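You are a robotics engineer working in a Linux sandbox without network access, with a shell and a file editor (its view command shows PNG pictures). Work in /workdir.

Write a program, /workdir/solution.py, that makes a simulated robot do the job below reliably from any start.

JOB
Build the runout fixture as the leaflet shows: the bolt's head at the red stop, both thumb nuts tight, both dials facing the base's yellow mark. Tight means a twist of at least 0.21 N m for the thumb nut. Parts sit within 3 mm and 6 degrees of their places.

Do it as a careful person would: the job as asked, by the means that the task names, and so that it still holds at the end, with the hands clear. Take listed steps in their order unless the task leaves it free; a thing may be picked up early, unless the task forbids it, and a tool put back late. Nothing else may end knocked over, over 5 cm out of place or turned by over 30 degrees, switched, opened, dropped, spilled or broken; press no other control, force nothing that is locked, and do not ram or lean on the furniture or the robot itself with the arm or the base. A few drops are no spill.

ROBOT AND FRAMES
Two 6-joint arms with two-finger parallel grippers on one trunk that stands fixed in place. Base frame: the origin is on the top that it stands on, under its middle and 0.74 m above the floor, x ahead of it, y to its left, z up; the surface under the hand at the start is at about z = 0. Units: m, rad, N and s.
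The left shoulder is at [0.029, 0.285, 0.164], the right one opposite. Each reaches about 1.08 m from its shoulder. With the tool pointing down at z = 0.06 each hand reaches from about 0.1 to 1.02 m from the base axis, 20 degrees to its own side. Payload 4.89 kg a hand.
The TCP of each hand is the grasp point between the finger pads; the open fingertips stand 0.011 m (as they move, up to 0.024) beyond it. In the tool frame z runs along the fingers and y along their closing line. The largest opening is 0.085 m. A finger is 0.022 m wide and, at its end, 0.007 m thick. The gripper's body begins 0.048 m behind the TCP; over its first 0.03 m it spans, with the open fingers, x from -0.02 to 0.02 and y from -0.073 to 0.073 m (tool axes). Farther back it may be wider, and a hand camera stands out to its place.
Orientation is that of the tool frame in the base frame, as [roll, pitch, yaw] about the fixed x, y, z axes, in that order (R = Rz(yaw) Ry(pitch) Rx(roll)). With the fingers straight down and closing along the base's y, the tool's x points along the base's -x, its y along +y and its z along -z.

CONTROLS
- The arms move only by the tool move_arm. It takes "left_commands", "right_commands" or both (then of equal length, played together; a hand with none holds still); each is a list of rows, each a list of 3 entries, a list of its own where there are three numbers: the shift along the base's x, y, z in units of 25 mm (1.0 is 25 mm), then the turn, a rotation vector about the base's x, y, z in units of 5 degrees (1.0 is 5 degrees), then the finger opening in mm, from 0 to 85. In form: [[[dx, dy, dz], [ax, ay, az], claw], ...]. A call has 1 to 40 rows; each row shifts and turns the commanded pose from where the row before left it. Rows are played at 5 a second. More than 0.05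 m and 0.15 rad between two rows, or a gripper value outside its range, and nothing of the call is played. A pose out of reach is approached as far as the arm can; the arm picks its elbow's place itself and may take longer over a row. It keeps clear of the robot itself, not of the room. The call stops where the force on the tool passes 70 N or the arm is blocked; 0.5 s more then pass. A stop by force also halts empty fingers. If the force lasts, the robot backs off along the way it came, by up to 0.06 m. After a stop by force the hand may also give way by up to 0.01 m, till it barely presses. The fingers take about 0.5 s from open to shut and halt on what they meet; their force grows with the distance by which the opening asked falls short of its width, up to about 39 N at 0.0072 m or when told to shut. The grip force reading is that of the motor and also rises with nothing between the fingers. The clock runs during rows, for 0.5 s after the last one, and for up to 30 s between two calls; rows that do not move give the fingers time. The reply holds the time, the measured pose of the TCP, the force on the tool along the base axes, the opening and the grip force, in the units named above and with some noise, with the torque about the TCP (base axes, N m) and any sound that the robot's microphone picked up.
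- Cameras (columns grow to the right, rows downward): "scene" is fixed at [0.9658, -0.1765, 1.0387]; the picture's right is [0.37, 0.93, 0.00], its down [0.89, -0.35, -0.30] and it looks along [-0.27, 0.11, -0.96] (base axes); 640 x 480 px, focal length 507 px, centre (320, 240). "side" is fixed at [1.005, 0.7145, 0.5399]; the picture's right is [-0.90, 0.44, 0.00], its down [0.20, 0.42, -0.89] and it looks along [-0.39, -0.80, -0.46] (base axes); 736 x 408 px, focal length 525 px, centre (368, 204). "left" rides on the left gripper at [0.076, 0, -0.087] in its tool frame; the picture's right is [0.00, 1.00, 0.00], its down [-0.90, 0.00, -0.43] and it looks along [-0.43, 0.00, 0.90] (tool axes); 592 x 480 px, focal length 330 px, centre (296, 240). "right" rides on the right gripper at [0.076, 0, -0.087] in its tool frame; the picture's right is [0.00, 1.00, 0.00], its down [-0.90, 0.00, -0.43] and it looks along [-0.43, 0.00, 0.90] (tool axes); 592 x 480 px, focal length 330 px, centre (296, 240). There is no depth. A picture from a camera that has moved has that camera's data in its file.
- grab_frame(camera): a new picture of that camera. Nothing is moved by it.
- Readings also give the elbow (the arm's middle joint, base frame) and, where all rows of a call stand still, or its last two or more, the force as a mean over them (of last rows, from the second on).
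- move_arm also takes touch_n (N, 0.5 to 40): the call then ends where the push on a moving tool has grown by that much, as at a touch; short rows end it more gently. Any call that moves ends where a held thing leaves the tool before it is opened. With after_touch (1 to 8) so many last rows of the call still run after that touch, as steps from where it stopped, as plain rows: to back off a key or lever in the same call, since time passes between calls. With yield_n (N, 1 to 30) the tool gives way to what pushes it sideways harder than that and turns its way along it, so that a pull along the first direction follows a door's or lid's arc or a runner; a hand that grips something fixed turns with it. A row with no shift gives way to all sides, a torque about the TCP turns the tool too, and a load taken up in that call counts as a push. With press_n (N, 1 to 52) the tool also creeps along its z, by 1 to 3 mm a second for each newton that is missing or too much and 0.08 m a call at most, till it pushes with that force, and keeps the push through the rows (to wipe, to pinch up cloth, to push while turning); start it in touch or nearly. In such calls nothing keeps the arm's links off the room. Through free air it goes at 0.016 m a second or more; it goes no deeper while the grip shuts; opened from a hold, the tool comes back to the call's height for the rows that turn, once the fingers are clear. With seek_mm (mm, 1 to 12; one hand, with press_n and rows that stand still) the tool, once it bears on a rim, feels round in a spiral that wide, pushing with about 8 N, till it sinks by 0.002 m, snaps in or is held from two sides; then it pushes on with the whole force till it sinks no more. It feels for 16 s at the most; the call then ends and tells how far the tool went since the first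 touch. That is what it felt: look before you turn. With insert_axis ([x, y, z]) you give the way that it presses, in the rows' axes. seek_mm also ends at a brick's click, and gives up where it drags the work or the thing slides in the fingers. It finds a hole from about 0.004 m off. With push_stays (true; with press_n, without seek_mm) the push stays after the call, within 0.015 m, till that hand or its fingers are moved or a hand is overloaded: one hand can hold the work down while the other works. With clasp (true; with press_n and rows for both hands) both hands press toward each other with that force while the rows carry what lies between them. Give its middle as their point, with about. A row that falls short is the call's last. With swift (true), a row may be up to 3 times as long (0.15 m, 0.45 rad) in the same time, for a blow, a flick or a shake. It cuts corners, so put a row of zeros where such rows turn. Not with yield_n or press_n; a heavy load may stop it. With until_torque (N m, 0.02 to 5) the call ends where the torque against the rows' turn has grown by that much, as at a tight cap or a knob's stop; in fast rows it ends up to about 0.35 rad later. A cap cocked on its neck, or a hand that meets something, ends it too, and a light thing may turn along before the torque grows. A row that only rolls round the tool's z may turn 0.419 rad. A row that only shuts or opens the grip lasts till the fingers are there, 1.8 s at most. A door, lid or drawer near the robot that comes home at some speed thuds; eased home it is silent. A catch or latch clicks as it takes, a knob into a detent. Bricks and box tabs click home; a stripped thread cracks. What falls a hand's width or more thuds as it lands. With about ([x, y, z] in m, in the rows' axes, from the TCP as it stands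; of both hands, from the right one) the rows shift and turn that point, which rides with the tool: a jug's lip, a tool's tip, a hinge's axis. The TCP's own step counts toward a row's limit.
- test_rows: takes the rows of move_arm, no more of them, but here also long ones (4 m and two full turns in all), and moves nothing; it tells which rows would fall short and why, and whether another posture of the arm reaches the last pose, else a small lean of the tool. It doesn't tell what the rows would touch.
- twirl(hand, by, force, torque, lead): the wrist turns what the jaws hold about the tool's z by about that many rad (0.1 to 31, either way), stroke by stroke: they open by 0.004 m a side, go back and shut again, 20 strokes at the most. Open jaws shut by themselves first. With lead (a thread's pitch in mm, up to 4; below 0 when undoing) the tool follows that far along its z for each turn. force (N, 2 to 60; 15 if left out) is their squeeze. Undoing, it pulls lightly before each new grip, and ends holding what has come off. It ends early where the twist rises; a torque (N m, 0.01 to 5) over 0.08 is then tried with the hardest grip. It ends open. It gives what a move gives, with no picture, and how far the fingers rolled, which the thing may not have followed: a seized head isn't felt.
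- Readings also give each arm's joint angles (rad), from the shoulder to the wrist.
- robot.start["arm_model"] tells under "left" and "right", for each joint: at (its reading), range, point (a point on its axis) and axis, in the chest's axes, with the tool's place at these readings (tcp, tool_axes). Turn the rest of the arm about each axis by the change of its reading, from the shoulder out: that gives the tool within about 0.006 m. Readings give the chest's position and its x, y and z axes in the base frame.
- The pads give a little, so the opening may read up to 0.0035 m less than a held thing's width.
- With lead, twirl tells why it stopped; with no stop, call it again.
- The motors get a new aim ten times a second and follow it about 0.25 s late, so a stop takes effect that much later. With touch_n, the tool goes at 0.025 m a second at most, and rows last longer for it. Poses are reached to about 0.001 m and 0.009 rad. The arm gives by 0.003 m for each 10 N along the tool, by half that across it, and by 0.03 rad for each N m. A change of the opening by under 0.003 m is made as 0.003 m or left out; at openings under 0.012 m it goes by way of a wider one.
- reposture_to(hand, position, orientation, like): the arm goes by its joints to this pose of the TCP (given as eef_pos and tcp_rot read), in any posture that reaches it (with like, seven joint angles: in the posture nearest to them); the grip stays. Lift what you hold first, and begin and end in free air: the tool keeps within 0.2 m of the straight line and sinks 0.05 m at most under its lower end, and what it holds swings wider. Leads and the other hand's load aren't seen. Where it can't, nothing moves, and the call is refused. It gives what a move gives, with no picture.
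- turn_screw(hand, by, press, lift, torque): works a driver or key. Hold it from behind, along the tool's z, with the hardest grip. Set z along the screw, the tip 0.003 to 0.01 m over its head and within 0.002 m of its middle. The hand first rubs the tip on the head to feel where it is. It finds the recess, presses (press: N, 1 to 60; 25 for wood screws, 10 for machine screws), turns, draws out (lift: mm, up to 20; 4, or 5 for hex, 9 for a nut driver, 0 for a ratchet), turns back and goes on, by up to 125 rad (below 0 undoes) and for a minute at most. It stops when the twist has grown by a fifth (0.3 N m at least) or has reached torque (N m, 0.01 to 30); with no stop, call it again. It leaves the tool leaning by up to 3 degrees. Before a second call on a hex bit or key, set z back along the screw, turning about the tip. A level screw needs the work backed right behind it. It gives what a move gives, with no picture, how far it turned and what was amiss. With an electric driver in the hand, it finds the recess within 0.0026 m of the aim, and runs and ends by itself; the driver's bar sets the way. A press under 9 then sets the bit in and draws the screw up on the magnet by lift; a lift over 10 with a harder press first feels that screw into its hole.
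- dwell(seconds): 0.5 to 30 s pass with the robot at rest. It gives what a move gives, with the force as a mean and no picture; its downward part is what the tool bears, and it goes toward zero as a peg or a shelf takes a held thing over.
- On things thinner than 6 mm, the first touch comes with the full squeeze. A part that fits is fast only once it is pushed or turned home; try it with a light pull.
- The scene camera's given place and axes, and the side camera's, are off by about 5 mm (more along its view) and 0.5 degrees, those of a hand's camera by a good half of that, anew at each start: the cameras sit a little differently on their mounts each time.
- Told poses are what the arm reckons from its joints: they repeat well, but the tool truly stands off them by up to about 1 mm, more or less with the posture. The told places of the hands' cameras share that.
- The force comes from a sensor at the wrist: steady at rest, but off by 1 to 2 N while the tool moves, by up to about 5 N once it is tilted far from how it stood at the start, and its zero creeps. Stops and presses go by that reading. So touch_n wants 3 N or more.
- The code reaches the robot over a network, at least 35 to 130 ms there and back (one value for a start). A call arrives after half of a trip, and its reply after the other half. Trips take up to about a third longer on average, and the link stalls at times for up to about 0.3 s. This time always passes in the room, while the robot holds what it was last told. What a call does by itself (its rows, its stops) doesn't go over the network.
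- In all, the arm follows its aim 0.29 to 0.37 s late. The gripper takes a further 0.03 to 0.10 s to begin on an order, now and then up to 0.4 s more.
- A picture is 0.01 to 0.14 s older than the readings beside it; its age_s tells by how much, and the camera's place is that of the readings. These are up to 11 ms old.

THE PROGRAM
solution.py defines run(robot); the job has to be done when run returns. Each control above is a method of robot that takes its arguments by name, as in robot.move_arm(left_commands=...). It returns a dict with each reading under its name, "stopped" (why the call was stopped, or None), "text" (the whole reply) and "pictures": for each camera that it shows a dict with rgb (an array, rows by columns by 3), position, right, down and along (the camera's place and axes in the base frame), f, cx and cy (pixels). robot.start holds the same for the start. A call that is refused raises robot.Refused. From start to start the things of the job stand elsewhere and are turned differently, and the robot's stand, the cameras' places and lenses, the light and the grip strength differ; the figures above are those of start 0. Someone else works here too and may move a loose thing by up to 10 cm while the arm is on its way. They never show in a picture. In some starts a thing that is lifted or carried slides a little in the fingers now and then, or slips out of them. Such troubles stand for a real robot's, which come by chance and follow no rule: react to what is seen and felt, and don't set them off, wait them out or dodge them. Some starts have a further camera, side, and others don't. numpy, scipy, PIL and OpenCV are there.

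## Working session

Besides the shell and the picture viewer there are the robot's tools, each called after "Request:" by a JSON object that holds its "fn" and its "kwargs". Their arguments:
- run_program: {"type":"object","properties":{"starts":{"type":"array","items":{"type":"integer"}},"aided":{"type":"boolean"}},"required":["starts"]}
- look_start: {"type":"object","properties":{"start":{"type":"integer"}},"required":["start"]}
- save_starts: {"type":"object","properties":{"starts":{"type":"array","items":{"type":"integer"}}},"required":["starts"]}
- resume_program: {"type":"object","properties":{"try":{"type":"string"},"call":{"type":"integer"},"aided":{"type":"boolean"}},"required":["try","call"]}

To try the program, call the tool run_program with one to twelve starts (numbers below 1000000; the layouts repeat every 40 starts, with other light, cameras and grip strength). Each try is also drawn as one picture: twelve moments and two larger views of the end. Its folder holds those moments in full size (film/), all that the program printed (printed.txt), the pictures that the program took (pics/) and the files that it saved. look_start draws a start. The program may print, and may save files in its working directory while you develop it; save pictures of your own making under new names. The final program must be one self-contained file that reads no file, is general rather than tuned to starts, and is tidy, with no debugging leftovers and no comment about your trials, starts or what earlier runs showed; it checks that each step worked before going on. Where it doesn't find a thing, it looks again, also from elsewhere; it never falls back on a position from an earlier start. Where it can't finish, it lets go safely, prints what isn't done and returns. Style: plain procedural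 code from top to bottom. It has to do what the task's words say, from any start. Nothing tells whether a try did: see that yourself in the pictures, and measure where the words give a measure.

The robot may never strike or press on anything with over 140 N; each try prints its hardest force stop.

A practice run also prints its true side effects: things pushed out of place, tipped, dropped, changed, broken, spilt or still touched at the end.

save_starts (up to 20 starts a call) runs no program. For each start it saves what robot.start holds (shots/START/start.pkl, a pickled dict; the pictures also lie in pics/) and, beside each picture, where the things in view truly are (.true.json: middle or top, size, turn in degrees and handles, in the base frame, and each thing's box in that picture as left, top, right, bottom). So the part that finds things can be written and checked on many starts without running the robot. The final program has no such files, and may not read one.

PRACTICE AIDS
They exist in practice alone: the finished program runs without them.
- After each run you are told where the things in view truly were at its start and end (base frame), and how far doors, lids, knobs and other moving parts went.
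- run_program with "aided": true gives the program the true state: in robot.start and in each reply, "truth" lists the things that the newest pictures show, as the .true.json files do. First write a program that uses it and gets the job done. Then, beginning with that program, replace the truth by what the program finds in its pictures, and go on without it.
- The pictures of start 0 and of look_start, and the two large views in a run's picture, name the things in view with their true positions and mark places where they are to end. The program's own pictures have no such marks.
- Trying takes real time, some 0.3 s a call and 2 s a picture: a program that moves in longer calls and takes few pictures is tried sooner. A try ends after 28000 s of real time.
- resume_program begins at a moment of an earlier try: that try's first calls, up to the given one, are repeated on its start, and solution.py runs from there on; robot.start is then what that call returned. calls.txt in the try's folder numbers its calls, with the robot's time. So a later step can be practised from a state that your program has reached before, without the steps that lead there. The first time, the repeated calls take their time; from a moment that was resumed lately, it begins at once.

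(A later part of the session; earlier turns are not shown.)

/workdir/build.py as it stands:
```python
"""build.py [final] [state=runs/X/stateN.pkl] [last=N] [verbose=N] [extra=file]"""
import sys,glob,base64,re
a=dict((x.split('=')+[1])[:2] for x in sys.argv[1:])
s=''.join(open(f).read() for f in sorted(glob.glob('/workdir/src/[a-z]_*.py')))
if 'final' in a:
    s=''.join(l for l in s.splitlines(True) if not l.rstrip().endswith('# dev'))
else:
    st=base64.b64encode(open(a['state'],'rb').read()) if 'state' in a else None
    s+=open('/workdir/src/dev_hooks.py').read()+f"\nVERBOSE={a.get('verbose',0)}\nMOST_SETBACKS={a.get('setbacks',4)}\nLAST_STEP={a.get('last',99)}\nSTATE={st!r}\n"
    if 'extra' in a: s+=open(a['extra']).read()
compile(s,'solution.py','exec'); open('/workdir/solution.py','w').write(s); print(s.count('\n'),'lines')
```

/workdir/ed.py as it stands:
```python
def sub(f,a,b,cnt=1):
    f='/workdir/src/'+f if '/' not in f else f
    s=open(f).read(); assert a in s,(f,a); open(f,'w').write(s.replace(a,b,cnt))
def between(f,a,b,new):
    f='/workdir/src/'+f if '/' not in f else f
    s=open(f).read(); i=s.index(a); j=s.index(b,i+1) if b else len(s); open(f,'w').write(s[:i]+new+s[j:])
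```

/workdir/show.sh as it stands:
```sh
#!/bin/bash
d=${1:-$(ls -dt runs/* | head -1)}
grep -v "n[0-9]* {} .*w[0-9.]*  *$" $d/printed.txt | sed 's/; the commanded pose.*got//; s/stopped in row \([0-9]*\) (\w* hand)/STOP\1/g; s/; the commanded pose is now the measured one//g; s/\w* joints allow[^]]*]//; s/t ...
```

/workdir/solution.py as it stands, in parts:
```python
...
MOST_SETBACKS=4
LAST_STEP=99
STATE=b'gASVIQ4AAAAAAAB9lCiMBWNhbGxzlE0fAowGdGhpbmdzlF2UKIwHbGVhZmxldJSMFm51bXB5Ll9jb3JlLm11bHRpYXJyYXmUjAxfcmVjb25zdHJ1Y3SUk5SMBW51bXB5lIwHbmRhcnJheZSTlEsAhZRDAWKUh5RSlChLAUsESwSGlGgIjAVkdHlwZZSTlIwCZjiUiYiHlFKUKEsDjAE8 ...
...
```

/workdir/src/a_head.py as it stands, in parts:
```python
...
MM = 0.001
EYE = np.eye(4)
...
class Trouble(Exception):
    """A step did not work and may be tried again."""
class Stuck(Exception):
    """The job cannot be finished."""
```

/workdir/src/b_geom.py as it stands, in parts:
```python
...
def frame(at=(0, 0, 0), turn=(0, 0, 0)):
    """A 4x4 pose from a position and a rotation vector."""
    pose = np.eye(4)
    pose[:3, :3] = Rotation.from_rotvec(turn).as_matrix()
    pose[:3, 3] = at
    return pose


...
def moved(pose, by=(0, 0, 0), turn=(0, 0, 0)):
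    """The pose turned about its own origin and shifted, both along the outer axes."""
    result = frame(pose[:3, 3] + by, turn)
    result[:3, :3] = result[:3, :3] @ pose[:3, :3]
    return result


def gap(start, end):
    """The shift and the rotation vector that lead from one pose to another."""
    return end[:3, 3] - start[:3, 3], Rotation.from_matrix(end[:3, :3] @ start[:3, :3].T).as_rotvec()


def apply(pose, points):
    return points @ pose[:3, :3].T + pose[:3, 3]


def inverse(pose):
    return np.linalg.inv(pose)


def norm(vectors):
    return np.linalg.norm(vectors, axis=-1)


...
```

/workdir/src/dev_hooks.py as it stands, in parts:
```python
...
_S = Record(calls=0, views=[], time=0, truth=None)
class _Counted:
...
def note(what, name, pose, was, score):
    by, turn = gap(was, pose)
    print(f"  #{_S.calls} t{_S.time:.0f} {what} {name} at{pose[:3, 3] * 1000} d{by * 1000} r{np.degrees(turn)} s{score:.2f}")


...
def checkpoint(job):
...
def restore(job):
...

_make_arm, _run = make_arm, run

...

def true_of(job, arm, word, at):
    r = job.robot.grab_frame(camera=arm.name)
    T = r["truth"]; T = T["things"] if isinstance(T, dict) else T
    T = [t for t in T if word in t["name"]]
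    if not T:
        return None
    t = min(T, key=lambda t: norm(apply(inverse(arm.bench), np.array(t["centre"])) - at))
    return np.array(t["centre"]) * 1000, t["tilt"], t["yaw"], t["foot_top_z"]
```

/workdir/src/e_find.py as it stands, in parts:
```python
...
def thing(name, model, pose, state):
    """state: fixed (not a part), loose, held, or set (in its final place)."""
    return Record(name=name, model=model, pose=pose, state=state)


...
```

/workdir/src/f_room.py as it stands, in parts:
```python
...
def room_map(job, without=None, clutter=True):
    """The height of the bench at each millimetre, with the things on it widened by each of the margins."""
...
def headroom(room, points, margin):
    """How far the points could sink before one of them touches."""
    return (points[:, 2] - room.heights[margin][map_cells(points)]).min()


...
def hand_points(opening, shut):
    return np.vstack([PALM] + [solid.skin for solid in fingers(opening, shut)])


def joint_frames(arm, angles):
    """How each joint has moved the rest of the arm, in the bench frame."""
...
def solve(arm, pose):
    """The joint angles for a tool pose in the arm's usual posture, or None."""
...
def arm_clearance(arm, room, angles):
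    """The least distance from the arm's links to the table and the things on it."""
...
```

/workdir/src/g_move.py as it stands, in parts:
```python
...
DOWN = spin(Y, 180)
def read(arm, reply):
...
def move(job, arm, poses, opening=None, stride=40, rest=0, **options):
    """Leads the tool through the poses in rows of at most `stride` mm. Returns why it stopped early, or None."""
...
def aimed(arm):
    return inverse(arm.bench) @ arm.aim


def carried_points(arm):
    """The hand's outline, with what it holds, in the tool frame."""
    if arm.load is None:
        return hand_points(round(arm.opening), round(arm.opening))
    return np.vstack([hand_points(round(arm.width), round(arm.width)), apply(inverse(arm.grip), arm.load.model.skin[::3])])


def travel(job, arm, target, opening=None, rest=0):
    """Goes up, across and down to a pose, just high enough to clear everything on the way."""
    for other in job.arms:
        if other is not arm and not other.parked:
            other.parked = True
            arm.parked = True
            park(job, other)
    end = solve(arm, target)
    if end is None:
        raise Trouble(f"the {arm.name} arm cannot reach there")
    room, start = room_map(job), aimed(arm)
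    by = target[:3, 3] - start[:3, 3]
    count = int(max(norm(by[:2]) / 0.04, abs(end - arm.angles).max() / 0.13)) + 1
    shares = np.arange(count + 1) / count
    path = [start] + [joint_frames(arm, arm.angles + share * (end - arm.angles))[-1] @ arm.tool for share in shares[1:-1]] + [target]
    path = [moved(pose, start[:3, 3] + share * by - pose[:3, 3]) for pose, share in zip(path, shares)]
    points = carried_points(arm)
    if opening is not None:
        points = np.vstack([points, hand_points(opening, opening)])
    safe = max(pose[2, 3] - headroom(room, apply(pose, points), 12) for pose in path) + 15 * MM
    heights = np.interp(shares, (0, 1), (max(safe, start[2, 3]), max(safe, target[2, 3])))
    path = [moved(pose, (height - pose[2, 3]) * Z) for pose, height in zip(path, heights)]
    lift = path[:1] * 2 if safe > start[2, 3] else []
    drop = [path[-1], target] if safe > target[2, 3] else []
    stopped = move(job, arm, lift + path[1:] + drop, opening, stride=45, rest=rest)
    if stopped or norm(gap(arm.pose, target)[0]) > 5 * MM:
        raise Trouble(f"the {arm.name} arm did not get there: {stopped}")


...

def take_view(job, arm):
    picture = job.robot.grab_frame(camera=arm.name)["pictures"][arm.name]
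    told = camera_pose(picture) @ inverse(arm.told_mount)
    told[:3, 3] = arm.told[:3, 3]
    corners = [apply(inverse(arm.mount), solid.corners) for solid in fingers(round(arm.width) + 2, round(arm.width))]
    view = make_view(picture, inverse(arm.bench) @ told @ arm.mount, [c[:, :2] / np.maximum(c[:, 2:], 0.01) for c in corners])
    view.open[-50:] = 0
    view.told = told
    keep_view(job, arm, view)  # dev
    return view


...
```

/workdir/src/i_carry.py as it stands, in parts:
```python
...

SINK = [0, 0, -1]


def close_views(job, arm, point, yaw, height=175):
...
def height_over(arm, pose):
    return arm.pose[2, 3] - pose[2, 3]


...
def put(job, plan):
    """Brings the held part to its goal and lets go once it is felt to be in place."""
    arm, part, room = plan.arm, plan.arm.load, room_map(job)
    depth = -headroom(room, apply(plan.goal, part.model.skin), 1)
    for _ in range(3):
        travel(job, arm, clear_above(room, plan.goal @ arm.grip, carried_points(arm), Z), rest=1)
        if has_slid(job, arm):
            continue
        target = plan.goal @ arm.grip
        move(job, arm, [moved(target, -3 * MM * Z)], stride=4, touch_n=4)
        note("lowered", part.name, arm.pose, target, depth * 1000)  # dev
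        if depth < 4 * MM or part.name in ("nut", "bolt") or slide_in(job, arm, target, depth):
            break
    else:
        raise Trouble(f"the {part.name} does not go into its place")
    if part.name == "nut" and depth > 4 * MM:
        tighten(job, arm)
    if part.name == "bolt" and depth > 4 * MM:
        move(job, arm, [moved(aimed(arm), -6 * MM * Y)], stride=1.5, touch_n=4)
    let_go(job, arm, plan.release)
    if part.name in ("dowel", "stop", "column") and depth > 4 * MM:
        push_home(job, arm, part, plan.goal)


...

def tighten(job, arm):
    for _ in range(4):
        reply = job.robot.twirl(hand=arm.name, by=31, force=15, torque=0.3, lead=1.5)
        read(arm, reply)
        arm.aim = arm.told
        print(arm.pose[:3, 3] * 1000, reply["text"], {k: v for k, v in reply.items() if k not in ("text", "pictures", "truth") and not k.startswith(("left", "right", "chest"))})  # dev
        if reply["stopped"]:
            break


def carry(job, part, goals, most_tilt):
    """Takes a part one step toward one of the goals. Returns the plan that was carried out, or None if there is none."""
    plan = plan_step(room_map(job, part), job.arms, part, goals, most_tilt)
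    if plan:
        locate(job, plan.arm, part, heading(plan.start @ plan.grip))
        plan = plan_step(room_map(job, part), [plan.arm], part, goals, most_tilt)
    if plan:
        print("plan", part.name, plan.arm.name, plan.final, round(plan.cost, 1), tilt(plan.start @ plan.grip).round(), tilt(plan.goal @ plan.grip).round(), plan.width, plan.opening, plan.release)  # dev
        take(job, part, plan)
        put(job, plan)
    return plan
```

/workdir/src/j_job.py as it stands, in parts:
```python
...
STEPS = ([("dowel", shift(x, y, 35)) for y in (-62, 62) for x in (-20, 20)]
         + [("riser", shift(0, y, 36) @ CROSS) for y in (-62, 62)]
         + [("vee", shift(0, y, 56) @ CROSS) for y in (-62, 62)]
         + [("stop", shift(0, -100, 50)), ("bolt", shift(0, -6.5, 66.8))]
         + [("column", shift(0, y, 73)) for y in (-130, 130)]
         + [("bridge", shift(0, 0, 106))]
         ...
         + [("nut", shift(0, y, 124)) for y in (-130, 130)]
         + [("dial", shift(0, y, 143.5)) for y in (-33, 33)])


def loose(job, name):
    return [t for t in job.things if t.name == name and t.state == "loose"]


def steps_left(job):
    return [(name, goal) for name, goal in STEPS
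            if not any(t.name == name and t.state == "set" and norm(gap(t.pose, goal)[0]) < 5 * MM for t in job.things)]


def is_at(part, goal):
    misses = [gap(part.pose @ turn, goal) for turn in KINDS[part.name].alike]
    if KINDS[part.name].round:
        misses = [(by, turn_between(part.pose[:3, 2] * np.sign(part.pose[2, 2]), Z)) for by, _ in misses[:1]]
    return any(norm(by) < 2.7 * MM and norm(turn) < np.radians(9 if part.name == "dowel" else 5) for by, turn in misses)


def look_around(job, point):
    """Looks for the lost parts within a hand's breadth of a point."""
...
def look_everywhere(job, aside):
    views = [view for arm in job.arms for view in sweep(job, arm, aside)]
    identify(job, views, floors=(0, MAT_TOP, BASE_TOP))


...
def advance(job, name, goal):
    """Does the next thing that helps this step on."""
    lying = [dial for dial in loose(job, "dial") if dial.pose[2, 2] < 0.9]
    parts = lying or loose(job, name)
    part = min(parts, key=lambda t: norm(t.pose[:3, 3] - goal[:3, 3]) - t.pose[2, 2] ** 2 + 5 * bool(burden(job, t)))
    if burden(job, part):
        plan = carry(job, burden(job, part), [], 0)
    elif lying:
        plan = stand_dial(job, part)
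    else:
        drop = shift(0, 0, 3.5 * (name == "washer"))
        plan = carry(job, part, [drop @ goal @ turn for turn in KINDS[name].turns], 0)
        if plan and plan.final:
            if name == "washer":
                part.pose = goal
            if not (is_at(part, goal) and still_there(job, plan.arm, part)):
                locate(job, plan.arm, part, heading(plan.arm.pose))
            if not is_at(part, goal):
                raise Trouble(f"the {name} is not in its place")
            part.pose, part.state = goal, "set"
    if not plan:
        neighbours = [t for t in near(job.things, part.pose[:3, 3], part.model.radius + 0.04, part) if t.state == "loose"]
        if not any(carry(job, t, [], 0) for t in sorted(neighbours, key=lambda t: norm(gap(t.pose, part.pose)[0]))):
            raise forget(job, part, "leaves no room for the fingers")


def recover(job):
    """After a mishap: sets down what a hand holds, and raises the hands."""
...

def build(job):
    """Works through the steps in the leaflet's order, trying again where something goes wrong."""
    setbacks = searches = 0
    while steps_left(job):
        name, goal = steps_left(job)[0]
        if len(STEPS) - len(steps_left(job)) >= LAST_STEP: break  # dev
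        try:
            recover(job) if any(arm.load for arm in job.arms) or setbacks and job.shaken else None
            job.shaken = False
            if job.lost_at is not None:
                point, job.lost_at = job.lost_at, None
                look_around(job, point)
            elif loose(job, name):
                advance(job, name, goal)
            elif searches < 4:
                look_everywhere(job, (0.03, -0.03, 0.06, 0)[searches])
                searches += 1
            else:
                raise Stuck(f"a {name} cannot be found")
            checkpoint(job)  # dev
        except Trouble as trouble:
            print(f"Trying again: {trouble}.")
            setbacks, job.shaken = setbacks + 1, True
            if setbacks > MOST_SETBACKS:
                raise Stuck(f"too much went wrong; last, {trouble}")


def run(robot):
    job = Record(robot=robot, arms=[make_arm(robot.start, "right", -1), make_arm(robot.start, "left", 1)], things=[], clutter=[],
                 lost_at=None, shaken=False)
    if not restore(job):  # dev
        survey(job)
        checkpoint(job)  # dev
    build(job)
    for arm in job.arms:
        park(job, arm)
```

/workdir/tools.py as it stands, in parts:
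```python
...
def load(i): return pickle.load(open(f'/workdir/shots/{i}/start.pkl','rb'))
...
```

```bash
cd /workdir && ./show.sh runs/015_start49 200 | head -120; ./show.sh runs/014_start49 200 | head -60
```

```text
 #271 t361 located column at[169.5 196.9 65. ] d[0.4 0.2 0. ] r[-0. 0. -5.1] s0.39
 #271 t361 located dial at[185.5 139.7 19.5] d[-0.3 0.5 -0. ] r[ 0. 0. -0.7] s0.47
plan dial left True 3.3 38.0 58.0 54 70 70
 #273 t365 glance dial at[185.6 139.5 19.1] d[ 0. -0.1 -0.4] r[-0.9 -0. 0.5] s0.47
 #274 t367 l n6 {'touch_n': 6} at[182.9 135.1 34.9] err[-0.2 -0.6 -0.5] F[-1.5 1.1 0.9] T[-20. -14. -13.] g0.0 w70.5 
 #276 t369 in hand dial at[ 5. -0. 16.1] d[0. 0. 0.3] r[0. 0.3 0. ] s0.42
 #279 t377 slide dial at[ 5. -0. 16.2] d[0. 0. 0.1] r[-0. 0.1 -0. ] s0.51
 #280 t380 l n13 {'touch_n': 4} at[ -0.1 308.8 102.7] err[ 0.6 0.6 19.2] F[ 0.5 0.2 -1.3] T[-10. 7. 13.] g35.6 w53.1 STOP10: touch 
 #280 t380 lowered dial at[ -0.1 308.8 102.7] d[ 0.6 0.6 16.2] r[-0.1 0.1 0. ] s36.00
 #281 t382 l n8 {'press_n': 16, 'yield_n': 1.5} at[ 0. 308. 85.7] err[ 0.1 -0.8 -17. ] F[-3.7 0.8 18.3] T[ 8. 31. 10.] g35.4 w53.1 
 #281 t382 pressed dial at[ 0. 308. 85.7] d[ 0.7 -0.2 -0.8] r[0.2 0.7 0. ] s0.00
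CHECKPOINT call 283 done 7 t387 cpu7
 #289 t399 located washer at[100.5 264.6 20. ] d[-0.1 -0.2 0. ] r[-0. 0. -0.9] s0.58
 #289 t399 located dial at[ 68.4 289.8 19.5] d[ 0.7 0.1 -0. ] r[ 0. 0. -1.] s0.44
plan dial left False 4.0 0.0 0.0 54 70 70
 #291 t431 glance dial at[ 68.3 289.9 18.2] d[-0.1 0. -1.3] r[-1.1 1.5 -0.6] s0.43
 #292 t433 l n6 {'touch_n': 6} at[ 62.6 288.9 32.6] err[ 0.1 0. -0.3] F[-0.4 0.4 0.3] T[-5. -7. 1.] g0.1 w69.9 
 #294 t435 in hand dial at[-5.4 0. 15.2] d[0.6 0. 0.4] r[-0. 1.5 0. ] s0.38
 #297 t442 slide dial at[-5.3 0. 15.2] d[0.1 0. 0. ] r[ 0. -0. 0.] s0.38
 #298 t444 l n3 {'touch_n': 4} at[ 40.2 -288.3 34.7] err[ 0.7 -0.1 3.4] F[-0.6 1.1 1.1] T[-13. -4. 0.] g36.3 w53.1 STOP3: touch 
 #298 t444 lowered dial at[ 40.2 -288.3 34.7] d[ 0.7 -0.1 0.4] r[-0.1 0. -0.2] s-0.00
CHECKPOINT call 300 done 7 t447 cpu44
 #307 t459 located dial at[ 44.5 -288.1 19.5] d[-1.6 0.2 -0.4] r[0.1 0. 0.6] s0.43
plan dial right True 2.6 45.0 45.0 54 70 70
 #309 t463 glance dial at[ 44.3 -287.6 19.3] d[-0.3 0.6 -0.2] r[ 0.3 -0.8 0.3] s0.05
Trying again: the dial has been moved.
CHECKPOINT call 322 done 7 t482 cpu55
 #328 t496 located dial at[ 86. -228.5 19.5] d[ 0.4 -0. -0. ] r[-0. -0. 0.7] s0.42
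plan dial right True 3.2 38.0 58.0 54 70 70
 #330 t500 glance dial at[ 85.4 -229.1 16.8] d[-0.6 -0.6 -2.7] r[ 0.7 1.3 -0.9] s0.42
 #331 t502 r n6 {'touch_n': 6} at[ 89.3 -228. 34.7] err[-0.7 0.5 0.2] F[-1.5 -0.7 1.1] T[ 6. -30. -7.] g0.0 w70.8 
 #333 t504 in hand dial at[-8.1 0. 18.9] d[-1.6 0. 4.2] r[-0. 1.6 0. ] s0.39
 #336 t511 slide dial at[-6.9 0. 18.2] d[ 1.3 0. -0.8] r[-0. -0.9 -0. ] s0.48
 #337 t515 r n13 {'touch_n': 4} at[-16.9 209.6 85.6] err[0.3 0.3 3.8] F[ 2.5 1.9 -0.7] T[ 0. 11. 33.] g36.4 w53.7 STOP13: touch 
 #337 t515 lowered dial at[-16.9 209.6 85.6] d[0.3 0.3 0.8] r[-0.1 -0.2 -0.2] s36.00
CHECKPOINT call 339 done 7 t518 cpu58
 #345 t526 located vee at[ 150.1 -297.1 22.9] d[-0.2 -0.2 -1.1] r[ 0.4 1.2 -0.1] s0.54
plan vee right True 0.2 1.0 0.0 30 46 46
 #347 t528 glance vee at[ 150.1 -296.4 22.2] d[-0.1 0.6 -0.7] r[ 0.5 -1. 0. ] s0.55
 #348 t530 r n7 {'touch_n': 6} at[ 149.4 -296.9 37. ] err[-1. 0.2 0.4] F[-0.2 -0.3 0.6] T[ 1. -4. -1.] g0.1 w45.6 
 #350 t532 in hand vee at[ 0. 0. 14.6] d[-0.5 0. 0.2] r[-0. -0.1 0. ] s0.49
 #353 t538 slide vee at[-0.1 0. 14.6] d[-0.1 0. 0. ] r[-0. 0. -0.] s0.50
 #354 t540 r n6 {'touch_n': 4} at[-0.4 61.8 69.5] err[ 0.1 -0.2 2.1] F[ 0. -0.5 -1.6] T[ 6. -2. 1.] g36.8 w30.0 STOP6: touch 
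 #354 t540 lowered vee at[-0.4 61.8 69.5] d[ 0.1 -0.2 -0.9] r[-0.3 0.3 0. ] s10.81
 #357 t544 glance vee at[-1.2 61.9 53.7] d[-1.2 0.2 -1.4] r[ 1. 1. -0.1] s0.60
CHECKPOINT call 357 done 8 t544 cpu60
 #363 t551 located stop at[ -34.7 -262. 40.6] d[-0. -0.7 -1.4] r[ 0.4 0. -2.3] s0.59
plan stop right True 0.3 0.0 0.0 14 30 30
 #365 t553 glance stop at[ -37.2 -261.7 39.2] d[-2.5 0.3 -1.4] r[0.4 2.7 0.2] s0.59
 #366 t555 r n6 {'touch_n': 6} at[ -34.5 -263.3 76.6] err[ 0.2 -1. -0.4] F[-0.4 -0.1 0.3] T[-1. -5. 4.] g0.1 w29.7 
 #368 t556 in hand stop at[-0.7 0. 36.3] d[-0.3 0. -0. ] r[ 0. -0.4 0. ] s0.47
 #371 t562 slide stop at[-0.3 0. 34. ] d[ 0.3 0. -2.4] r[ 0. -2.1 0. ] s0.43
 #373 t564 slide stop at[-0.2 0. 33.7] d[ 0.1 0. -0.2] r[ 0. -0.1 0. ] s0.42
 #374 t566 r n6 {'touch_n': 4} at[ -0.1 -99.2 84.8] err[ 0.2 -0.3 3.8] F[-0.8 -0.6 1.1] T[ 3. -15. 1.] g36.7 w13.5 STOP6: touch 
 #374 t566 lowered stop at[ -0.1 -99.2 84.8] d[ 0.2 -0.3 0.8] r[ 0.1 0.1 -0.2] s12.00
 #378 t572 r n3 {'touch_n': 4} at[ 0. -100.3 106.5] err[ 0. -0.3 0.2] F[-0.5 0. 0.5] T[-2. -8. -1.] g29.6 w0.0 
 #379 t574 r n7 {'press_n': 24, 'yield_n': 1.5} at[ 1.2 -98.9 106.2] err[ 1.2 1.2 -0.1] F[-2.2 -0.8 25.7] T[ 5. 1. -1.] g26.8 w0.0 
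 #379 t574 pushed stop at[ 1.2 -98.9 106.2] d[ 1.2 1.1 -0.1] r[ 0.3 -0.2 0. ] s24.00
 #381 t576 glance stop at[ -0. -99.3 50. ] d[-0. 0.7 0.1] r[ 2.8 0.4 -0.5] s0.54
CHECKPOINT call 381 done 9 t576 cpu62
 #387 t583 located bridge at[105.2 -0.2 24. ] d[-0. 0. 0.] r[-0. -0. 0.1] s0.67
 #387 t583 located bolt at[175.3 -1.1 26. ] d[ 0. -0.9 0. ] r[-0. 0. 0.1] s0.47
plan bolt right True 0.1 0.0 0.0 16 32 32
 #389 t585 glance bolt at[175.5 -0.1 23.3] d[ 0.2 1. -2.7] r[ 0.2 2.8 -0. ] s0.46
 #390 t587 r n5 {'touch_n': 6} at[175.3 -1.3 44.3] err[-0. -0.2 -0.2] F[-0.5 -0.3 0.4] T[ 3. -8. 2.] g0.0 w32.1 
 #392 t588 in hand bolt at[-1. 0. 20.3] d[-0.8 0. 1.9] r[ 0. -1.3 0. ] s0.43
 #395 t593 slide bolt at[-1. 0. 21.4] d[0.1 0. 1.1] r[0. 0.8 0. ] s0.54
 #396 t596 r n10 {'touch_n': 4} at[ 0.3 -7.1 85.7] err[0.3 0.3 3.5] F[-0.6 -0.4 -2.5] T[ 9. -7. 2.] g36.7 w15.3 STOP10: touch 
 #396 t596 lowered bolt at[ 0.3 -7.1 85.7] d[0.3 0.3 0.5] r[-0.1 -0. 0. ] s27.20
 #399 t599 glance bolt at[ 0.2 -6.1 66.3] d[-0.1 0.8 -1. ] r[ 0. 3.7 -0.1] s0.52
CHECKPOINT call 399 done 10 t599 cpu64
 #406 t612 located column at[170.1 197.1 65. ] d[0.7 0.2 0. ] r[-0. 0. 8.4] s0.44
 #406 t612 located column at[ 99.4 196.7 65. ] d[ 0.3 -0. 0. ] r[-0. -0. -1.7] s0.47
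plan column left True 0.4 0.0 0.0 20 36 36
 #408 t614 glance column at[102.2 196.5 62.5] d[ 2.8 -0.2 -2.5] r[-0.1 -2.1 -0.1] s0.54
 #409 t617 l n13 {'touch_n': 6} at[ 98.7 196.4 89.6] err[-0.7 -0.3 -0.8] F[0.4 1.2 0.5] T[-16. 5. 3.] g0.0 w36.0 
 #411 t618 in hand column at[-1.7 0. 25.2] d[-0.9 0. 0.4] r[0. 0.5 0. ] s0.52
 #414 t626 slide column at[-3.9 0. 27.9] d[-2.2 0. 2.7] r[0. 1.3 0. ] s0.47
 #415 t628 l n6 {'touch_n': 4} at[ -0.3 -131.7 97.9] err[-0.3 -0.9 3.1] F[0. 1. 1.2] T[-11. -7. 2.] g36.8 w20.1 STOP6: touch 
 #415 t628 lowered column at[ -0.3 -131.7 97.9] d[-0.3 -0.9 0.1] r[ 0.1 -0.1 -0.3] s12.00
 #419 t634 l n3 {'touch_n': 4} at[ 0. -129.4 152.1] err[ 0. 0.6 -0.2] F[0.2 0.2 0.7] T[-5. 5. 2.] g28.5 w0.0 
 #420 t636 l n7 {'press_n': 24, 'yield_n': 1.5} at[ -0.1 -129.4 151.6] err[-0.1 0.5 -0.6] F[ 0.7 0.8 22.9] T[ 3. 16. 2.] g27.0 w0.0 
 #420 t636 pushed column at[ -0.1 -129.4 151.6] d[-0.1 0.6 -0.7] r[-0.3 -0.4 0. ] s24.00
 #422 t638 glance column at[ 0.7 -128.2 69.6] d[ 0.7 1.8 -2.7] r[-0.8 -0.6 -0.3] s0.57
CHECKPOINT call 422 done 11 t638 cpu65
 #428 t647 located column at[170.1 196.9 65. ] d[-0. -0.3 0. ] r[ 0. -0. -5.7] s0.45
plan column left True 0.2 0.0 0.0 20 36 36
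 #430 t649 glance column at[169.8 198.3 61. ] d[-0.3 1.4 -4. ] r[-1.8 -0.3 -0.9] s0.58
 #431 t653 l n13 {'touch_n': 6} at[169.9 196.5 90.2] err[-0.2 -0.4 -0.2] F[0.3 1.5 1.5] T[-21. 4. 0.] g0.0 w36.0 
 #433 t654 in hand column at[-1.7 0. 27. ] d[-1.4 0. 1.8] r[0. 1.8 0. ] s0.55
 #436 t658 slide column at[-2.2 0. 26.7] d[-0.5 0. -0.3] r[ 0. -0.8 0. ] s0.55
 #437 t661 l n6 {'touch_n': 4} at[ 0.1 129.4 97.9] err[ 0.1 -0.2 2.6] F[ 0.2 -0.4 1.4] T[1. 3. 3.] g36.9 w20.1 STOP6: touch 
 #437 t661 lowered column at[ 0.1 129.4 97.9] d[ 0.1 -0.2 -0.4] r[-0.1 0.1 0.2] s12.00
 #441 t667 l n2 {'touch_n': 4} at[ -0.1 130.1 152. ] err[-0.1 0.1 -0.3] F[0.1 0.1 0.7] T[-2. 1. 1.] g28.4 w0.0 
 #442 t669 l n7 {'press_n': 24, 'yield_n': 1.5} at[ 0.3 130.1 151.7] err[ 0.3 0.1 -0.5] F[-2.3 1.5 23.3] T[-5. 8. 2.] g27.0 w0.0 
 #442 t669 pushed column at[ 0.3 130.1 151.7] d[ 0.3 0.1 -0.6] r[ 0. -0.5 0. ] s24.00
 #444 t671 glance column at[ 0.3 132.7 68.4] d[ 0.3 2.7 -4. ] r[-0.5 -0.1 -0.8] s0.56
CHECKPOINT call 444 done 12 t671 cpu67
 #450 t677 located bridge at[105.2 -0.2 24. ] d[-0. -0.1 0. ] r[0. 0. 0.] s0.69
plan bridge left True 0.1 0.0 0.0 30 46 46
 #452 t680 glance bridge at[105.1 -0. 22.4] d[-0.1 0.2 -1.6] r[ 0.1 0. -0. ] s0.69
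 #453 t681 l n5 {'touch_n': 6} at[105.2 -0. 42.8] err[0. 0.2 0.6] F[ 0.2 -0.1 1.3] T[1. 3. 2.] g0.2 w45.9 
 #455 t683 in hand bridge at[-0.2 0. 21.3] d[-0.4 0. 2.3] r[ 0. -0.7 0. ] s0.52
 #458 t688 slide bridge at[ 0.2 0. 20.8] d[ 0.4 0. -0.5] r[-0. 0.1 -0. ] s0.53
 #459 t691 l n11 {'touch_n': 4} at[ 0.1 0.5 125.1] err[0.1 0.3 5.1] F[-0.1 0. -1.3] T[-4. -4. 6.] g36.7 w30.0 STOP11: touch 
 #459 t691 lowered bridge at[ 0.1 0.5 125.1] d[0.1 0.3 2.1] r[ 0. 0.2 -0.2] s30.00
 #460 t693 l n8 {'press_n': 16, 'yield_n': 1.5} at[ 0.1 0.5 125. ] err[ 0. 0. -0.1] F[-0.5 -1.5 12.6] T[1. 6. 8.] g36.6 w30.0 
 #460 t693 pressed bridge at[ 0.1 0.5 125. ] d[0.1 0.3 2. ] r[ 0. 0.1 -0.2] s0.00
 #463 t696 glance bridge at[ 0.3 -0.4 105.2] d[ 0.2 -0.8 -0.8] r[-0.1 0.1 -0.2] s0.68
CHECKPOINT call 463 done 13 t696 cpu68
 #469 t707 located washer at[100.8 264.8 20. ] d[0.3 0.1 0. ] r[ -0. -0. -19.1] s0.56
plan washer left True 1.7 0.0 0.0 26 42 42
 #471 t711 glance washer at[100.6 262.3 23. ] d[-0.2 -2.5 3. ] r[ 0.4 -0. 3.4] s0.53
 #472 t712 l n2 {'touch_n': 6} at[101.2 264.9 44.4] err[0.4 0.2 0.1] F[-0.4 0.7 1.2] T[-10. -5. 2.] g0.0 w41.7 
Trying again: the washer was missed: the fingers shut to 0 mm.
CHECKPOINT call 487 done 13 t730 cpu75
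 #493 t738 located washer at[ 78.4 265.2 12. ] d[-0. -0.1 0. ] r[-0. 0. -0.6] s0.56
plan washer left True 1.8 0.0 0.0 26 42 42
 #495 t740 glance washer at[ 76.5 265.1 15.1] d[-1.9 -0.1 3.1] r[ 0.5 -1.4 2.4] s0.58
 #496 t742 l n2 {'touch_n': 6} at[ 75.2 265.6 36.7] err[-0.3 -0.2 0.4] F[0.2 0.1 0.7] T[-1. 2. 1.] g0.0 w41.7 
 #84 t106 located dowel at[ -4.7 -195.2 27. ] d[ 0.1 -0. 0. ] r[-0. 0. -6.7] s0.44
plan dowel right True 0.1 0.0 0.0 12 28 28
 #86 t108 hover dowel at[ -4.3 -195.4 26.6] d[ 0.4 -0.1 -0.4] r[ 0.3 -1.9 -0.4] s0.43
 #87 t110 r n6 {'touch_n': 6} at[ -5.3 -195.3 52. ] err[-0.6 -0. -0. ] F[-0.8 0.1 0.2] T[ 0. -13. -1.] g0.0 w28.5 
 #89 t111 in hand dowel at[ 3.2 0. 20.1] d[ 3.9 0. -5. ] r[ 0. -0.4 -0. ] s0.39
 #92 t116 in hand dowel at[ 1.6 -0. 22.1] d[ 2.3 -0. -3. ] r[ 0. -0.8 0. ] s0.44
 #93 t117 r n6 {'touch_n': 4} at[-20.5 -61.9 70.2] err[ 0.2 -0.1 12.1] F[-0.5 -0.4 0.1] T[-12. -15. -4.] g36.8 w11.7 STOP5: touch 
 #93 t117 lowered dowel at[-20.5 -61.9 70.2] d[ 0.2 -0.1 10.1] r[ 0.1 0.2 -0.1] s12.00
 #94 t120 r n8 {'press_n': 16, 'yield_n': 1.5} at[-21.1 -62.4 67.2] err[-0.6 -0.5 -3. ] F[-1.2 -2.2 14.6] T[-23. -13. -3.] g36.8 w11.7 
 #94 t120 pressed dowel at[-21.1 -62.4 67.2] d[-0.4 -0.6 7.1] r[ 0.1 -0. -0.1] s0.00
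 #98 t125 r n3 {'touch_n': 4} at[-20.6 -61.9 83.4] err[-0.6 0.1 7.1] F[-0.3 0.3 1.2] T[ 0. -15. 0.] g30.2 w0.0 STOP3: touch 
 #99 t128 r n7 {'press_n': 22, 'yield_n': 1.5} at[-20.5 -61.8 81.4] err[ 0.1 0.1 -2. ] F[-2.4 -1.1 22.9] T[-6. -7. -1.] g27.1 w0.0 
 #99 t128 pushed dowel at[-20.5 -61.8 81.4] d[-0.5 0.2 5.1] r[-0.2 0. 0. ] s22.00
 #100 t130 r n7 {'press_n': 36, 'yield_n': 1.5} at[-20.8 -62.4 76. ] err[-0.3 -0.6 -5.4] F[-3.5 -1.9 36.4] T[-9. -2. 2.] g26.8 w0.0 
 #100 t130 pushed dowel at[-20.8 -62.4 76. ] d[-0.8 -0.4 -0.3] r[-0. -0.2 0. ] s36.00
 #107 t137 located bridge at[105.1 -0.5 24. ] d[ 0.1 -0.4 0. ] r[ 0. -0. 0.] s0.69
 #107 t137 located dowel at[-19.7 -63.3 34.8] d[ 0.3 -1.3 0. ] r[ -2.9 3.8 104.1] s0.38
 #107 t137 placed dowel at[-19.7 -63.3 34.8] d[ 0.3 -1.3 -0.2] r[ -2.9 3.8 104.1] s0.00
CHECKPOINT 1 call 107 t137 cpu3
 #113 t143 located bridge at[105.2 0.1 24. ] d[0.2 0.6 0. ] r[-0. 0. 0.] s0.66
 #113 t143 located dowel at[ 78.1 -165.1 27. ] d[0.2 0.1 0. ] r[ 0. -0. -0.9] s0.41
plan dowel right True 0.2 0.0 0.0 12 28 28
 #115 t145 hover dowel at[ 77.8 -165.5 27.3] d[-0.3 -0.5 0.3] r[ 0.1 -0.2 -0.1] s0.52
 #116 t147 r n6 {'touch_n': 6} at[ 75.3 -165.4 52.7] err[0.1 0.2 0.7] F[-1. 0.4 0.4] T[ -5. -14. -1.] g0.0 w27.9 
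 #118 t149 in hand dowel at[ 0.9 -0. 20.4] d[ 3.8 -0. -5.3] r[-0. -2.2 0. ] s0.49
 #121 t153 in hand dowel at[ 0.8 -0. 20.5] d[ 3.7 -0. -5.2] r[-0. -2.1 -0. ] s0.51
 #122 t155 r n6 {'touch_n': 4} at[ 17.4 -62.9 69. ] err[ 0.2 -0.1 10.3] F[ 0.5 0.8 -3.6] T[ -6. -10. 2.] g36.1 w11.7 STOP5: touch 
 #122 t155 lowered dowel at[ 17.4 -62.9 69. ] d[ 0.2 -0.1 8.3] r[-0. -0. 0.] s12.00
 #123 t157 r n8 {'press_n': 16, 'yield_n': 1.5} at[ 17.1 -63. 64.8] err[-0.3 -0.1 -4.2] F[ 0.9 -0.1 12.7] T[ -7. -11. 1.] g37.1 w11.7 
 #123 t157 pressed dowel at[ 17.1 -63. 64.8] d[-0.1 -0.2 4.1] r[ 0.2 -0.5 0. ] s0.00
 #127 t162 r n3 {'touch_n': 4} at[ 17.5 -63.2 80.4] err[-2.5 -1.2 4.1] F[-0.3 0.6 0.5] T[ -6. -12. 0.] g29.6 w0.0 STOP3: touch 
 #128 t164 r n7 {'press_n': 22, 'yield_n': 1.5} at[ 17.2 -62.8 76.5] err[-0.3 0.4 -3.9] F[-2.5 -0.4 20.7] T[-12. -7. -2.] g26.9 w0.0 
 #128 t164 pushed dowel at[ 17.2 -62.8 76.5] d[-2.8 -0.8 0.2] r[-0.3 -0.3 -0. ] s22.00
 #135 t172 located bridge at[105.1 0.1 24. ] d[-0.1 -0. 0. ] r[ 0. -0. -0.] s0.68
 #135 t172 located dowel at[ 20.9 -63.4 34.5] d[ 0.9 -1.4 -0.7] r[-4.5 2.7 88.6] s0.40
 #135 t172 placed dowel at[ 20.9 -63.4 34.5] d[ 0.9 -1.4 -0.5] r[-4.5 2.7 88.6] s0.00
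CHECKPOINT 2 call 135 t172 cpu5
 #141 t178 located dowel at[-120.8 -310.4 17. ] d[-0.1 -0.6 -0. ] r[-0. 0. -0.4] s0.44
plan dowel right True 0.1 0.0 0.0 12 28 28
 #143 t180 hover dowel at[-120.9 -310.6 17.2] d[-0.2 -0.2 0.2] r[ 0.5 -0.5 0.6] s0.53
 #144 t182 r n6 {'touch_n': 6} at[-121.4 -310. 42. ] err[-0.6 0.4 -0. ] F[-0.9 0.2 0. ] T[ -3. -14. 1.] g0.0 w27.9 
 #146 t184 in hand dowel at[ 2.9 0. 20.4] d[ 3.4 0. -4.7] r[-0. -2.1 0. ] s0.45
 #149 t189 in hand dowel at[ 2.4 0. 21.5] d[ 2.8 0. -3.6] r[ 0. -1.3 -0. ] s0.39
 #150 t191 r n6 {'touch_n': 4} at[-20.6 61.7 67.7] err[-0.2 -0.2 9.6] F[ 0.3 1.1 -2.5] T[ 4. -18. 3.] g36.6 w11.7 STOP6: touch 
 #150 t191 lowered dowel at[-20.6 61.7 67.7] d[-0.2 -0.2 7.6] r[-0. -0.1 0.4] s12.00
 #151 t193 r n8 {'press_n': 16, 'yield_n': 1.5} at[-20.6 62.1 64.6] err[ 0. 0.4 -3.1] F[-1.3 -0.2 13.9] T[ -1. -12. 0.] g36.8 w11.7 
 #151 t193 pressed dowel at[-20.6 62.1 64.6] d[-0.2 0.2 4.5] r[-0.3 -0.4 0. ] s0.00
 #155 t199 r n2 {'touch_n': 4} at[-20.5 61.2 80.6] err[-0.5 -0.8 4.3] F[-0.8 0.9 1.2] T[ -2. -17. -2.] g29.3 w0.0 STOP2: touch 
 #156 t201 r n7 {'press_n': 22, 'yield_n': 1.5} at[-20.4 61.5 76.5] err[ 0.1 0.3 -4.1] F[-2. -1.6 20.5] T[-12. -10. -1.] g27.3 w0.0 
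 #156 t201 pushed dowel at[-20.4 61.5 76.5] d[-0.4 -0.5 0.2] r[ 0.2 -0.2 0. ] s22.00
 #163 t208 located bridge at[104.6 0.3 24. ] d[-0.6 0.1 0. ] r[ 0. 0. -0.] s0.71
 #163 t208 located dowel at[-19.2 60.9 34.7] d[ 0.8 -1.1 -0.5] r[-6. 3.3 91.6] s0.37
 #163 t208 placed dowel at[-19.2 60.9 34.7] d[ 0.8 -1.1 -0.3] r[-6. 3.3 91.6] s0.00
CHECKPOINT 3 call 163 t208 cpu7
 #169 t216 located dowel at[ 237.1 -248. 17. ] d[ 0. -0. 0.] r[-0. -0. -2.] s0.43
plan dowel right True 0.1 0.0 0.0 12 28 28
 #171 t218 hover dowel at[ 237.1 -248.3 16.4] d[ 0. -0.3 -0.6] r[ 0.4 0.2 -2.7] s0.51
 #172 t220 r n6 {'touch_n': 6} at[ 237. -247. 43.] err[-0.1 1.1 1. ] F[-0.6 0. 0.9] T[ 0. -8. 2.] g0.0 w27.9 
 #174 t221 in hand dowel at[ 2.6 0. 22.1] d[ 2.6 0. -3.9] r[-0. -1.7 0. ] s0.43
 #177 t227 in hand dowel at[ 2.8 0. 21.6] d[ 2.8 0. -4.4] r[-0. -1.8 0. ] s0.46
```

```bash
cd /workdir && cp -r src tmp/src_ctx4 && python - <<'EOF'
from ed import *
# --- travel: parking and link clearance along the way
between('g_move.py','def travel(','def take_view(','''def route(arm, room, target, points):
    """Poses that lead up, across and down to the target, just high enough for the hand and the arm to clear everything."""
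    end, start = solve(arm, target), aimed(arm)
    if end is None:
        raise Trouble(f"the {arm.name} arm cannot reach there")
    by = target[:3, 3] - start[:3, 3]
    count = int(max(norm(by[:2]) / 0.04, abs(end - arm.angles).max() / 0.13)) + 1
    shares = np.arange(count + 1) / count
    path = [start] + [joint_frames(arm, arm.angles + share * (end - arm.angles))[-1] @ arm.tool for share in shares[1:-1]] + [target]
    path = [moved(pose, start[:3, 3] + share * by - pose[:3, 3]) for pose, share in zip(path, shares)]
    safe = max(pose[2, 3] - headroom(room, apply(pose, points), 12) for pose in path) + 15 * MM
    needed = min(0, *(arm_clearance(arm, room, angles) for angles in (arm.angles, end))) - 2 * MM
    for height in safe + np.arange(0, 0.3, 0.04):
        heights = np.interp(shares, (0, 1), (max(height, start[2, 3]), max(height, target[2, 3])))
        across = [moved(pose, (z - pose[2, 3]) * Z) for pose, z in zip(path, heights)]
        postures = [solve(arm, pose) for pose in across[1:-1:2]]
        if all(angles is None or arm_clearance(arm, room, angles) > needed for angles in postures):
            return across[:1] * 2 * int(height > start[2, 3]) + across[1:] + [across[-1], target] * int(height > target[2, 3])
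    raise Trouble(f"the {arm.name} arm finds no free way")


def go(job, arm, target, opening=None, rest=0):
    points = carried_points(arm)
    if opening is not None:
        points = np.vstack([points, hand_points(opening, opening)])
    stopped = move(job, arm, route(arm, room_map(job), target, points), opening, stride=45, rest=rest)
    if stopped or norm(gap(arm.pose, target)[0]) > 5 * MM:
        raise Trouble(f"the {arm.name} arm did not get there: {stopped}")


def park(job, arm):
    if not arm.parked:
        go(job, arm, inverse(arm.bench) @ frame([0.33, 0.42 * arm.side, 0.36]) @ DOWN)
        arm.parked = True


def travel(job, arm, target, opening=None, rest=0):
    """Takes the hand to a pose, once the other arm is out of the way."""
    for other in job.arms:
        if other is not arm:
            park(job, other)
    go(job, arm, target, opening, rest)


''')
between('i_carry.py','def tighten(','def carry(','''def tighten(job, arm, target):
    """Screws the nut between the fingers down. Tells whether the torque was reached with the nut at its height."""
    for _ in range(6):
        reply = job.robot.twirl(hand=arm.name, by=31, force=15, torque=NUT_TORQUE, lead=1.5)
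        read(arm, reply)
        arm.aim = arm.told
        note(f"twirled {reply['fingers rolled']} {reply['stopped']}", "nut", arm.pose, target, 0)  # dev
        if reply["stopped"] or height_over(arm, target) < -5 * MM:
            break
    return "torque asked" in (reply["stopped"] or "") and abs(height_over(arm, target)) < 3 * MM


''')
sub('i_carry.py','SINK = [0, 0, -1]\n','SINK = [0, 0, -1]\nNUT_TORQUE = 0.3\n')
sub('i_carry.py','''        tighten(job, arm)
''','''        part.tight = tighten(job, arm, target)
''')
sub('e_find.py','''state: fixed (not a part), loose, held, or set (in its final place)."""
    return Record(name=name, model=model, pose=pose, state=state)''','''state: fixed (not a part), loose, held, or set (in its final place)."""
    return Record(name=name, model=model, pose=pose, state=state, tight=False)''')
between('j_job.py','def build(',None,'''def build(job):
    """Works through the steps in the leaflet's order, trying again where something goes wrong."""
    shaken, asides = False, [0.03, -0.03, 0.06, 0]
    for _ in range(MOST_ROUNDS):
        try:
            if shaken:
                recover(job)
                shaken = False
            if len(STEPS) - len(steps_left(job)) >= LAST_STEP: return  # dev
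            if job.lost_at is not None:
                point, job.lost_at = job.lost_at, None
                look_around(job, point)
            elif not steps_left(job):
                return
            elif loose(job, steps_left(job)[0][0]):
                advance(job, *steps_left(job)[0])
            elif asides:
                look_everywhere(job, asides.pop(0))
            else:
                raise Stuck(f"a {steps_left(job)[0][0]} cannot be found")
            checkpoint(job)  # dev
        except (Trouble, job.robot.Refused) as trouble:
            print(f"Trying again: {trouble}.")
            setback(job)  # dev
            shaken = True
    raise Stuck("too much went wrong")


def stand_clear(job):
    """Lays down what a hand still holds and draws both arms back."""
    for step in [lambda: recover(job)] * any(arm.load for arm in job.arms) + [lambda arm=arm: park(job, arm) for arm in job.arms]:
        try:
            step()
        except (Trouble, Stuck, job.robot.Refused) as trouble:
            print(f"Could not stand clear: {trouble}.")


def run(robot):
    job = Record(robot=robot, arms=[make_arm(robot.start, "right", -1), make_arm(robot.start, "left", 1)],
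                 things=[], clutter=[], lost_at=None)
    try:
        survey(job)
        build(job)
    except (Trouble, Stuck, robot.Refused) as trouble:
        print(f"Stopped: {trouble}.")
    stand_clear(job)
    finished(job)  # dev
    left = [name for name, _ in steps_left(job)]
    print("Not fitted: " + ", ".join(left) + "." if left else "The fixture is built.")
''')
sub('j_job.py','''def loose(''','''MOST_ROUNDS = 90


def loose(''')
sub('j_job.py','''for y in (-33, 33)])


MOST''','''for y in (-33, 33)])
MOST''')
sub('j_job.py','''            if not is_at(part, goal):
''','''            if not is_at(part, goal) or name == "nut" and not part.tight:
''')
between('dev_hooks.py','_make_arm, _run =','def true_of','''_make_arm, _run, _survey = make_arm, run, survey


def make_arm(start, name, side):
    return None if STATE else _make_arm(start, name, side)


def survey(job):
    if not restore(job):
        _survey(job)
        checkpoint(job)


def setback(job):
    _S.setbacks = getattr(_S, "setbacks", 0) + 1
    if _S.setbacks > MOST_SETBACKS:
        raise Stuck("dev: too many setbacks")


def truths(r, job):
    T = r.get("truth")
    if not T:
        return []
    T = T["things"] if isinstance(T, dict) else T
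    back = inverse(job.arms[0].bench)
    yaw = np.degrees(gap(EYE, job.arms[0].bench)[1][2])
    return [(t["name"], apply(back, np.array(t["centre"])) * 1000, t.get("tilt"), round((t.get("yaw") or 0) - yaw)) for t in T if "centre" in t]


def finished(job):
    if "truth" in job.robot.start:
        for t in truths(job.robot.grab_frame(camera="scene"), job):
            print("TRUE", *t)


def run(robot):
    try:
        _run(_Counted(robot))
    except Exception:
        print(_tb.format_exc())
    _pickle.dump(_S.views, open("views.pkl", "wb"))
    print(f"END call {_S.calls} t{_S.time:.0f} cpu{_time.process_time():.0f} setbacks {getattr(_S, 'setbacks', 0)}")


''')
EOF
python build.py setbacks=8; python -c "
import json;d=json.load(open('/workdir/shots/0/pics/000_scene.true.json'));print(json.dumps(d)[:1500])"
```

```text
1571 lines
{"time_s": 0.0, "things": [{"name": "dowel pin", "centre": [0.707, -0.22, 0.017], "size": [0.012, 0.012, 0.034], "yaw": 122.0, "tilt": 0, "foot_top_z": [0.0, 0.034], "box": [246, 275, 254, 284]}, {"name": "dowel pin", "centre": [0.456, -0.431, 0.006], "size": [0.012, 0.012, 0.034], "yaw": 180.0, "tilt": 90, "foot_top_z": [-0.002, 0.014], "box": [111, 205, 128, 215]}, {"name": "dowel pin", "centre": [0.53, -0.245, 0.027], "size": [0.012, 0.012, 0.034], "yaw": 90.0, "tilt": 0, "foot_top_z": [0.01, 0.044], "box": [206, 201, 214, 211]}, {"name": "dowel pin", "centre": [0.556, -0.326, 0.027], "size": [0.012, 0.012, 0.034], "yaw": -42.0, "tilt": 0, "foot_top_z": [0.01, 0.044], "box": [172, 226, 182, 236]}, {"name": "riser block", "centre": [0.703, -0.33, 0.013], "size": [0.03, 0.064, 0.012], "yaw": 123.0, "tilt": 12, "foot_top_z": [0.0, 0.027], "box": [181, 282, 216, 313]}, {"name": "vee block", "centre": [0.726, -0.436, 0.015], "size": [0.03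, 0.064, 0.028], "yaw": -174.0, "tilt": 90, "foot_top_z": [0.0, 0.03], "box": [131, 312, 170, 342]}, {"name": "riser block", "centre": [0.505, -0.32, 0.016], "size": [0.03, 0.064, 0.012], "yaw": 10.0, "tilt": 0, "foot_top_z": [0.01, 0.022], "box": [157, 197, 191, 224]}, {"name": "vee block", "centre": [0.342, -0.312, 0.014], "size": [0.03, 0.064, 0.028], "yaw": -170.0, "tilt": 0, "foot_top_z": [0.0, 0.028], "box": [140, 132, 174, 160]}, {"name": "end stop", "centre": [0.44, -0.312, 0.042], "size": [0.014, 0.014, 0.064], "yaw": 90.0, "tilt": 0, 
```

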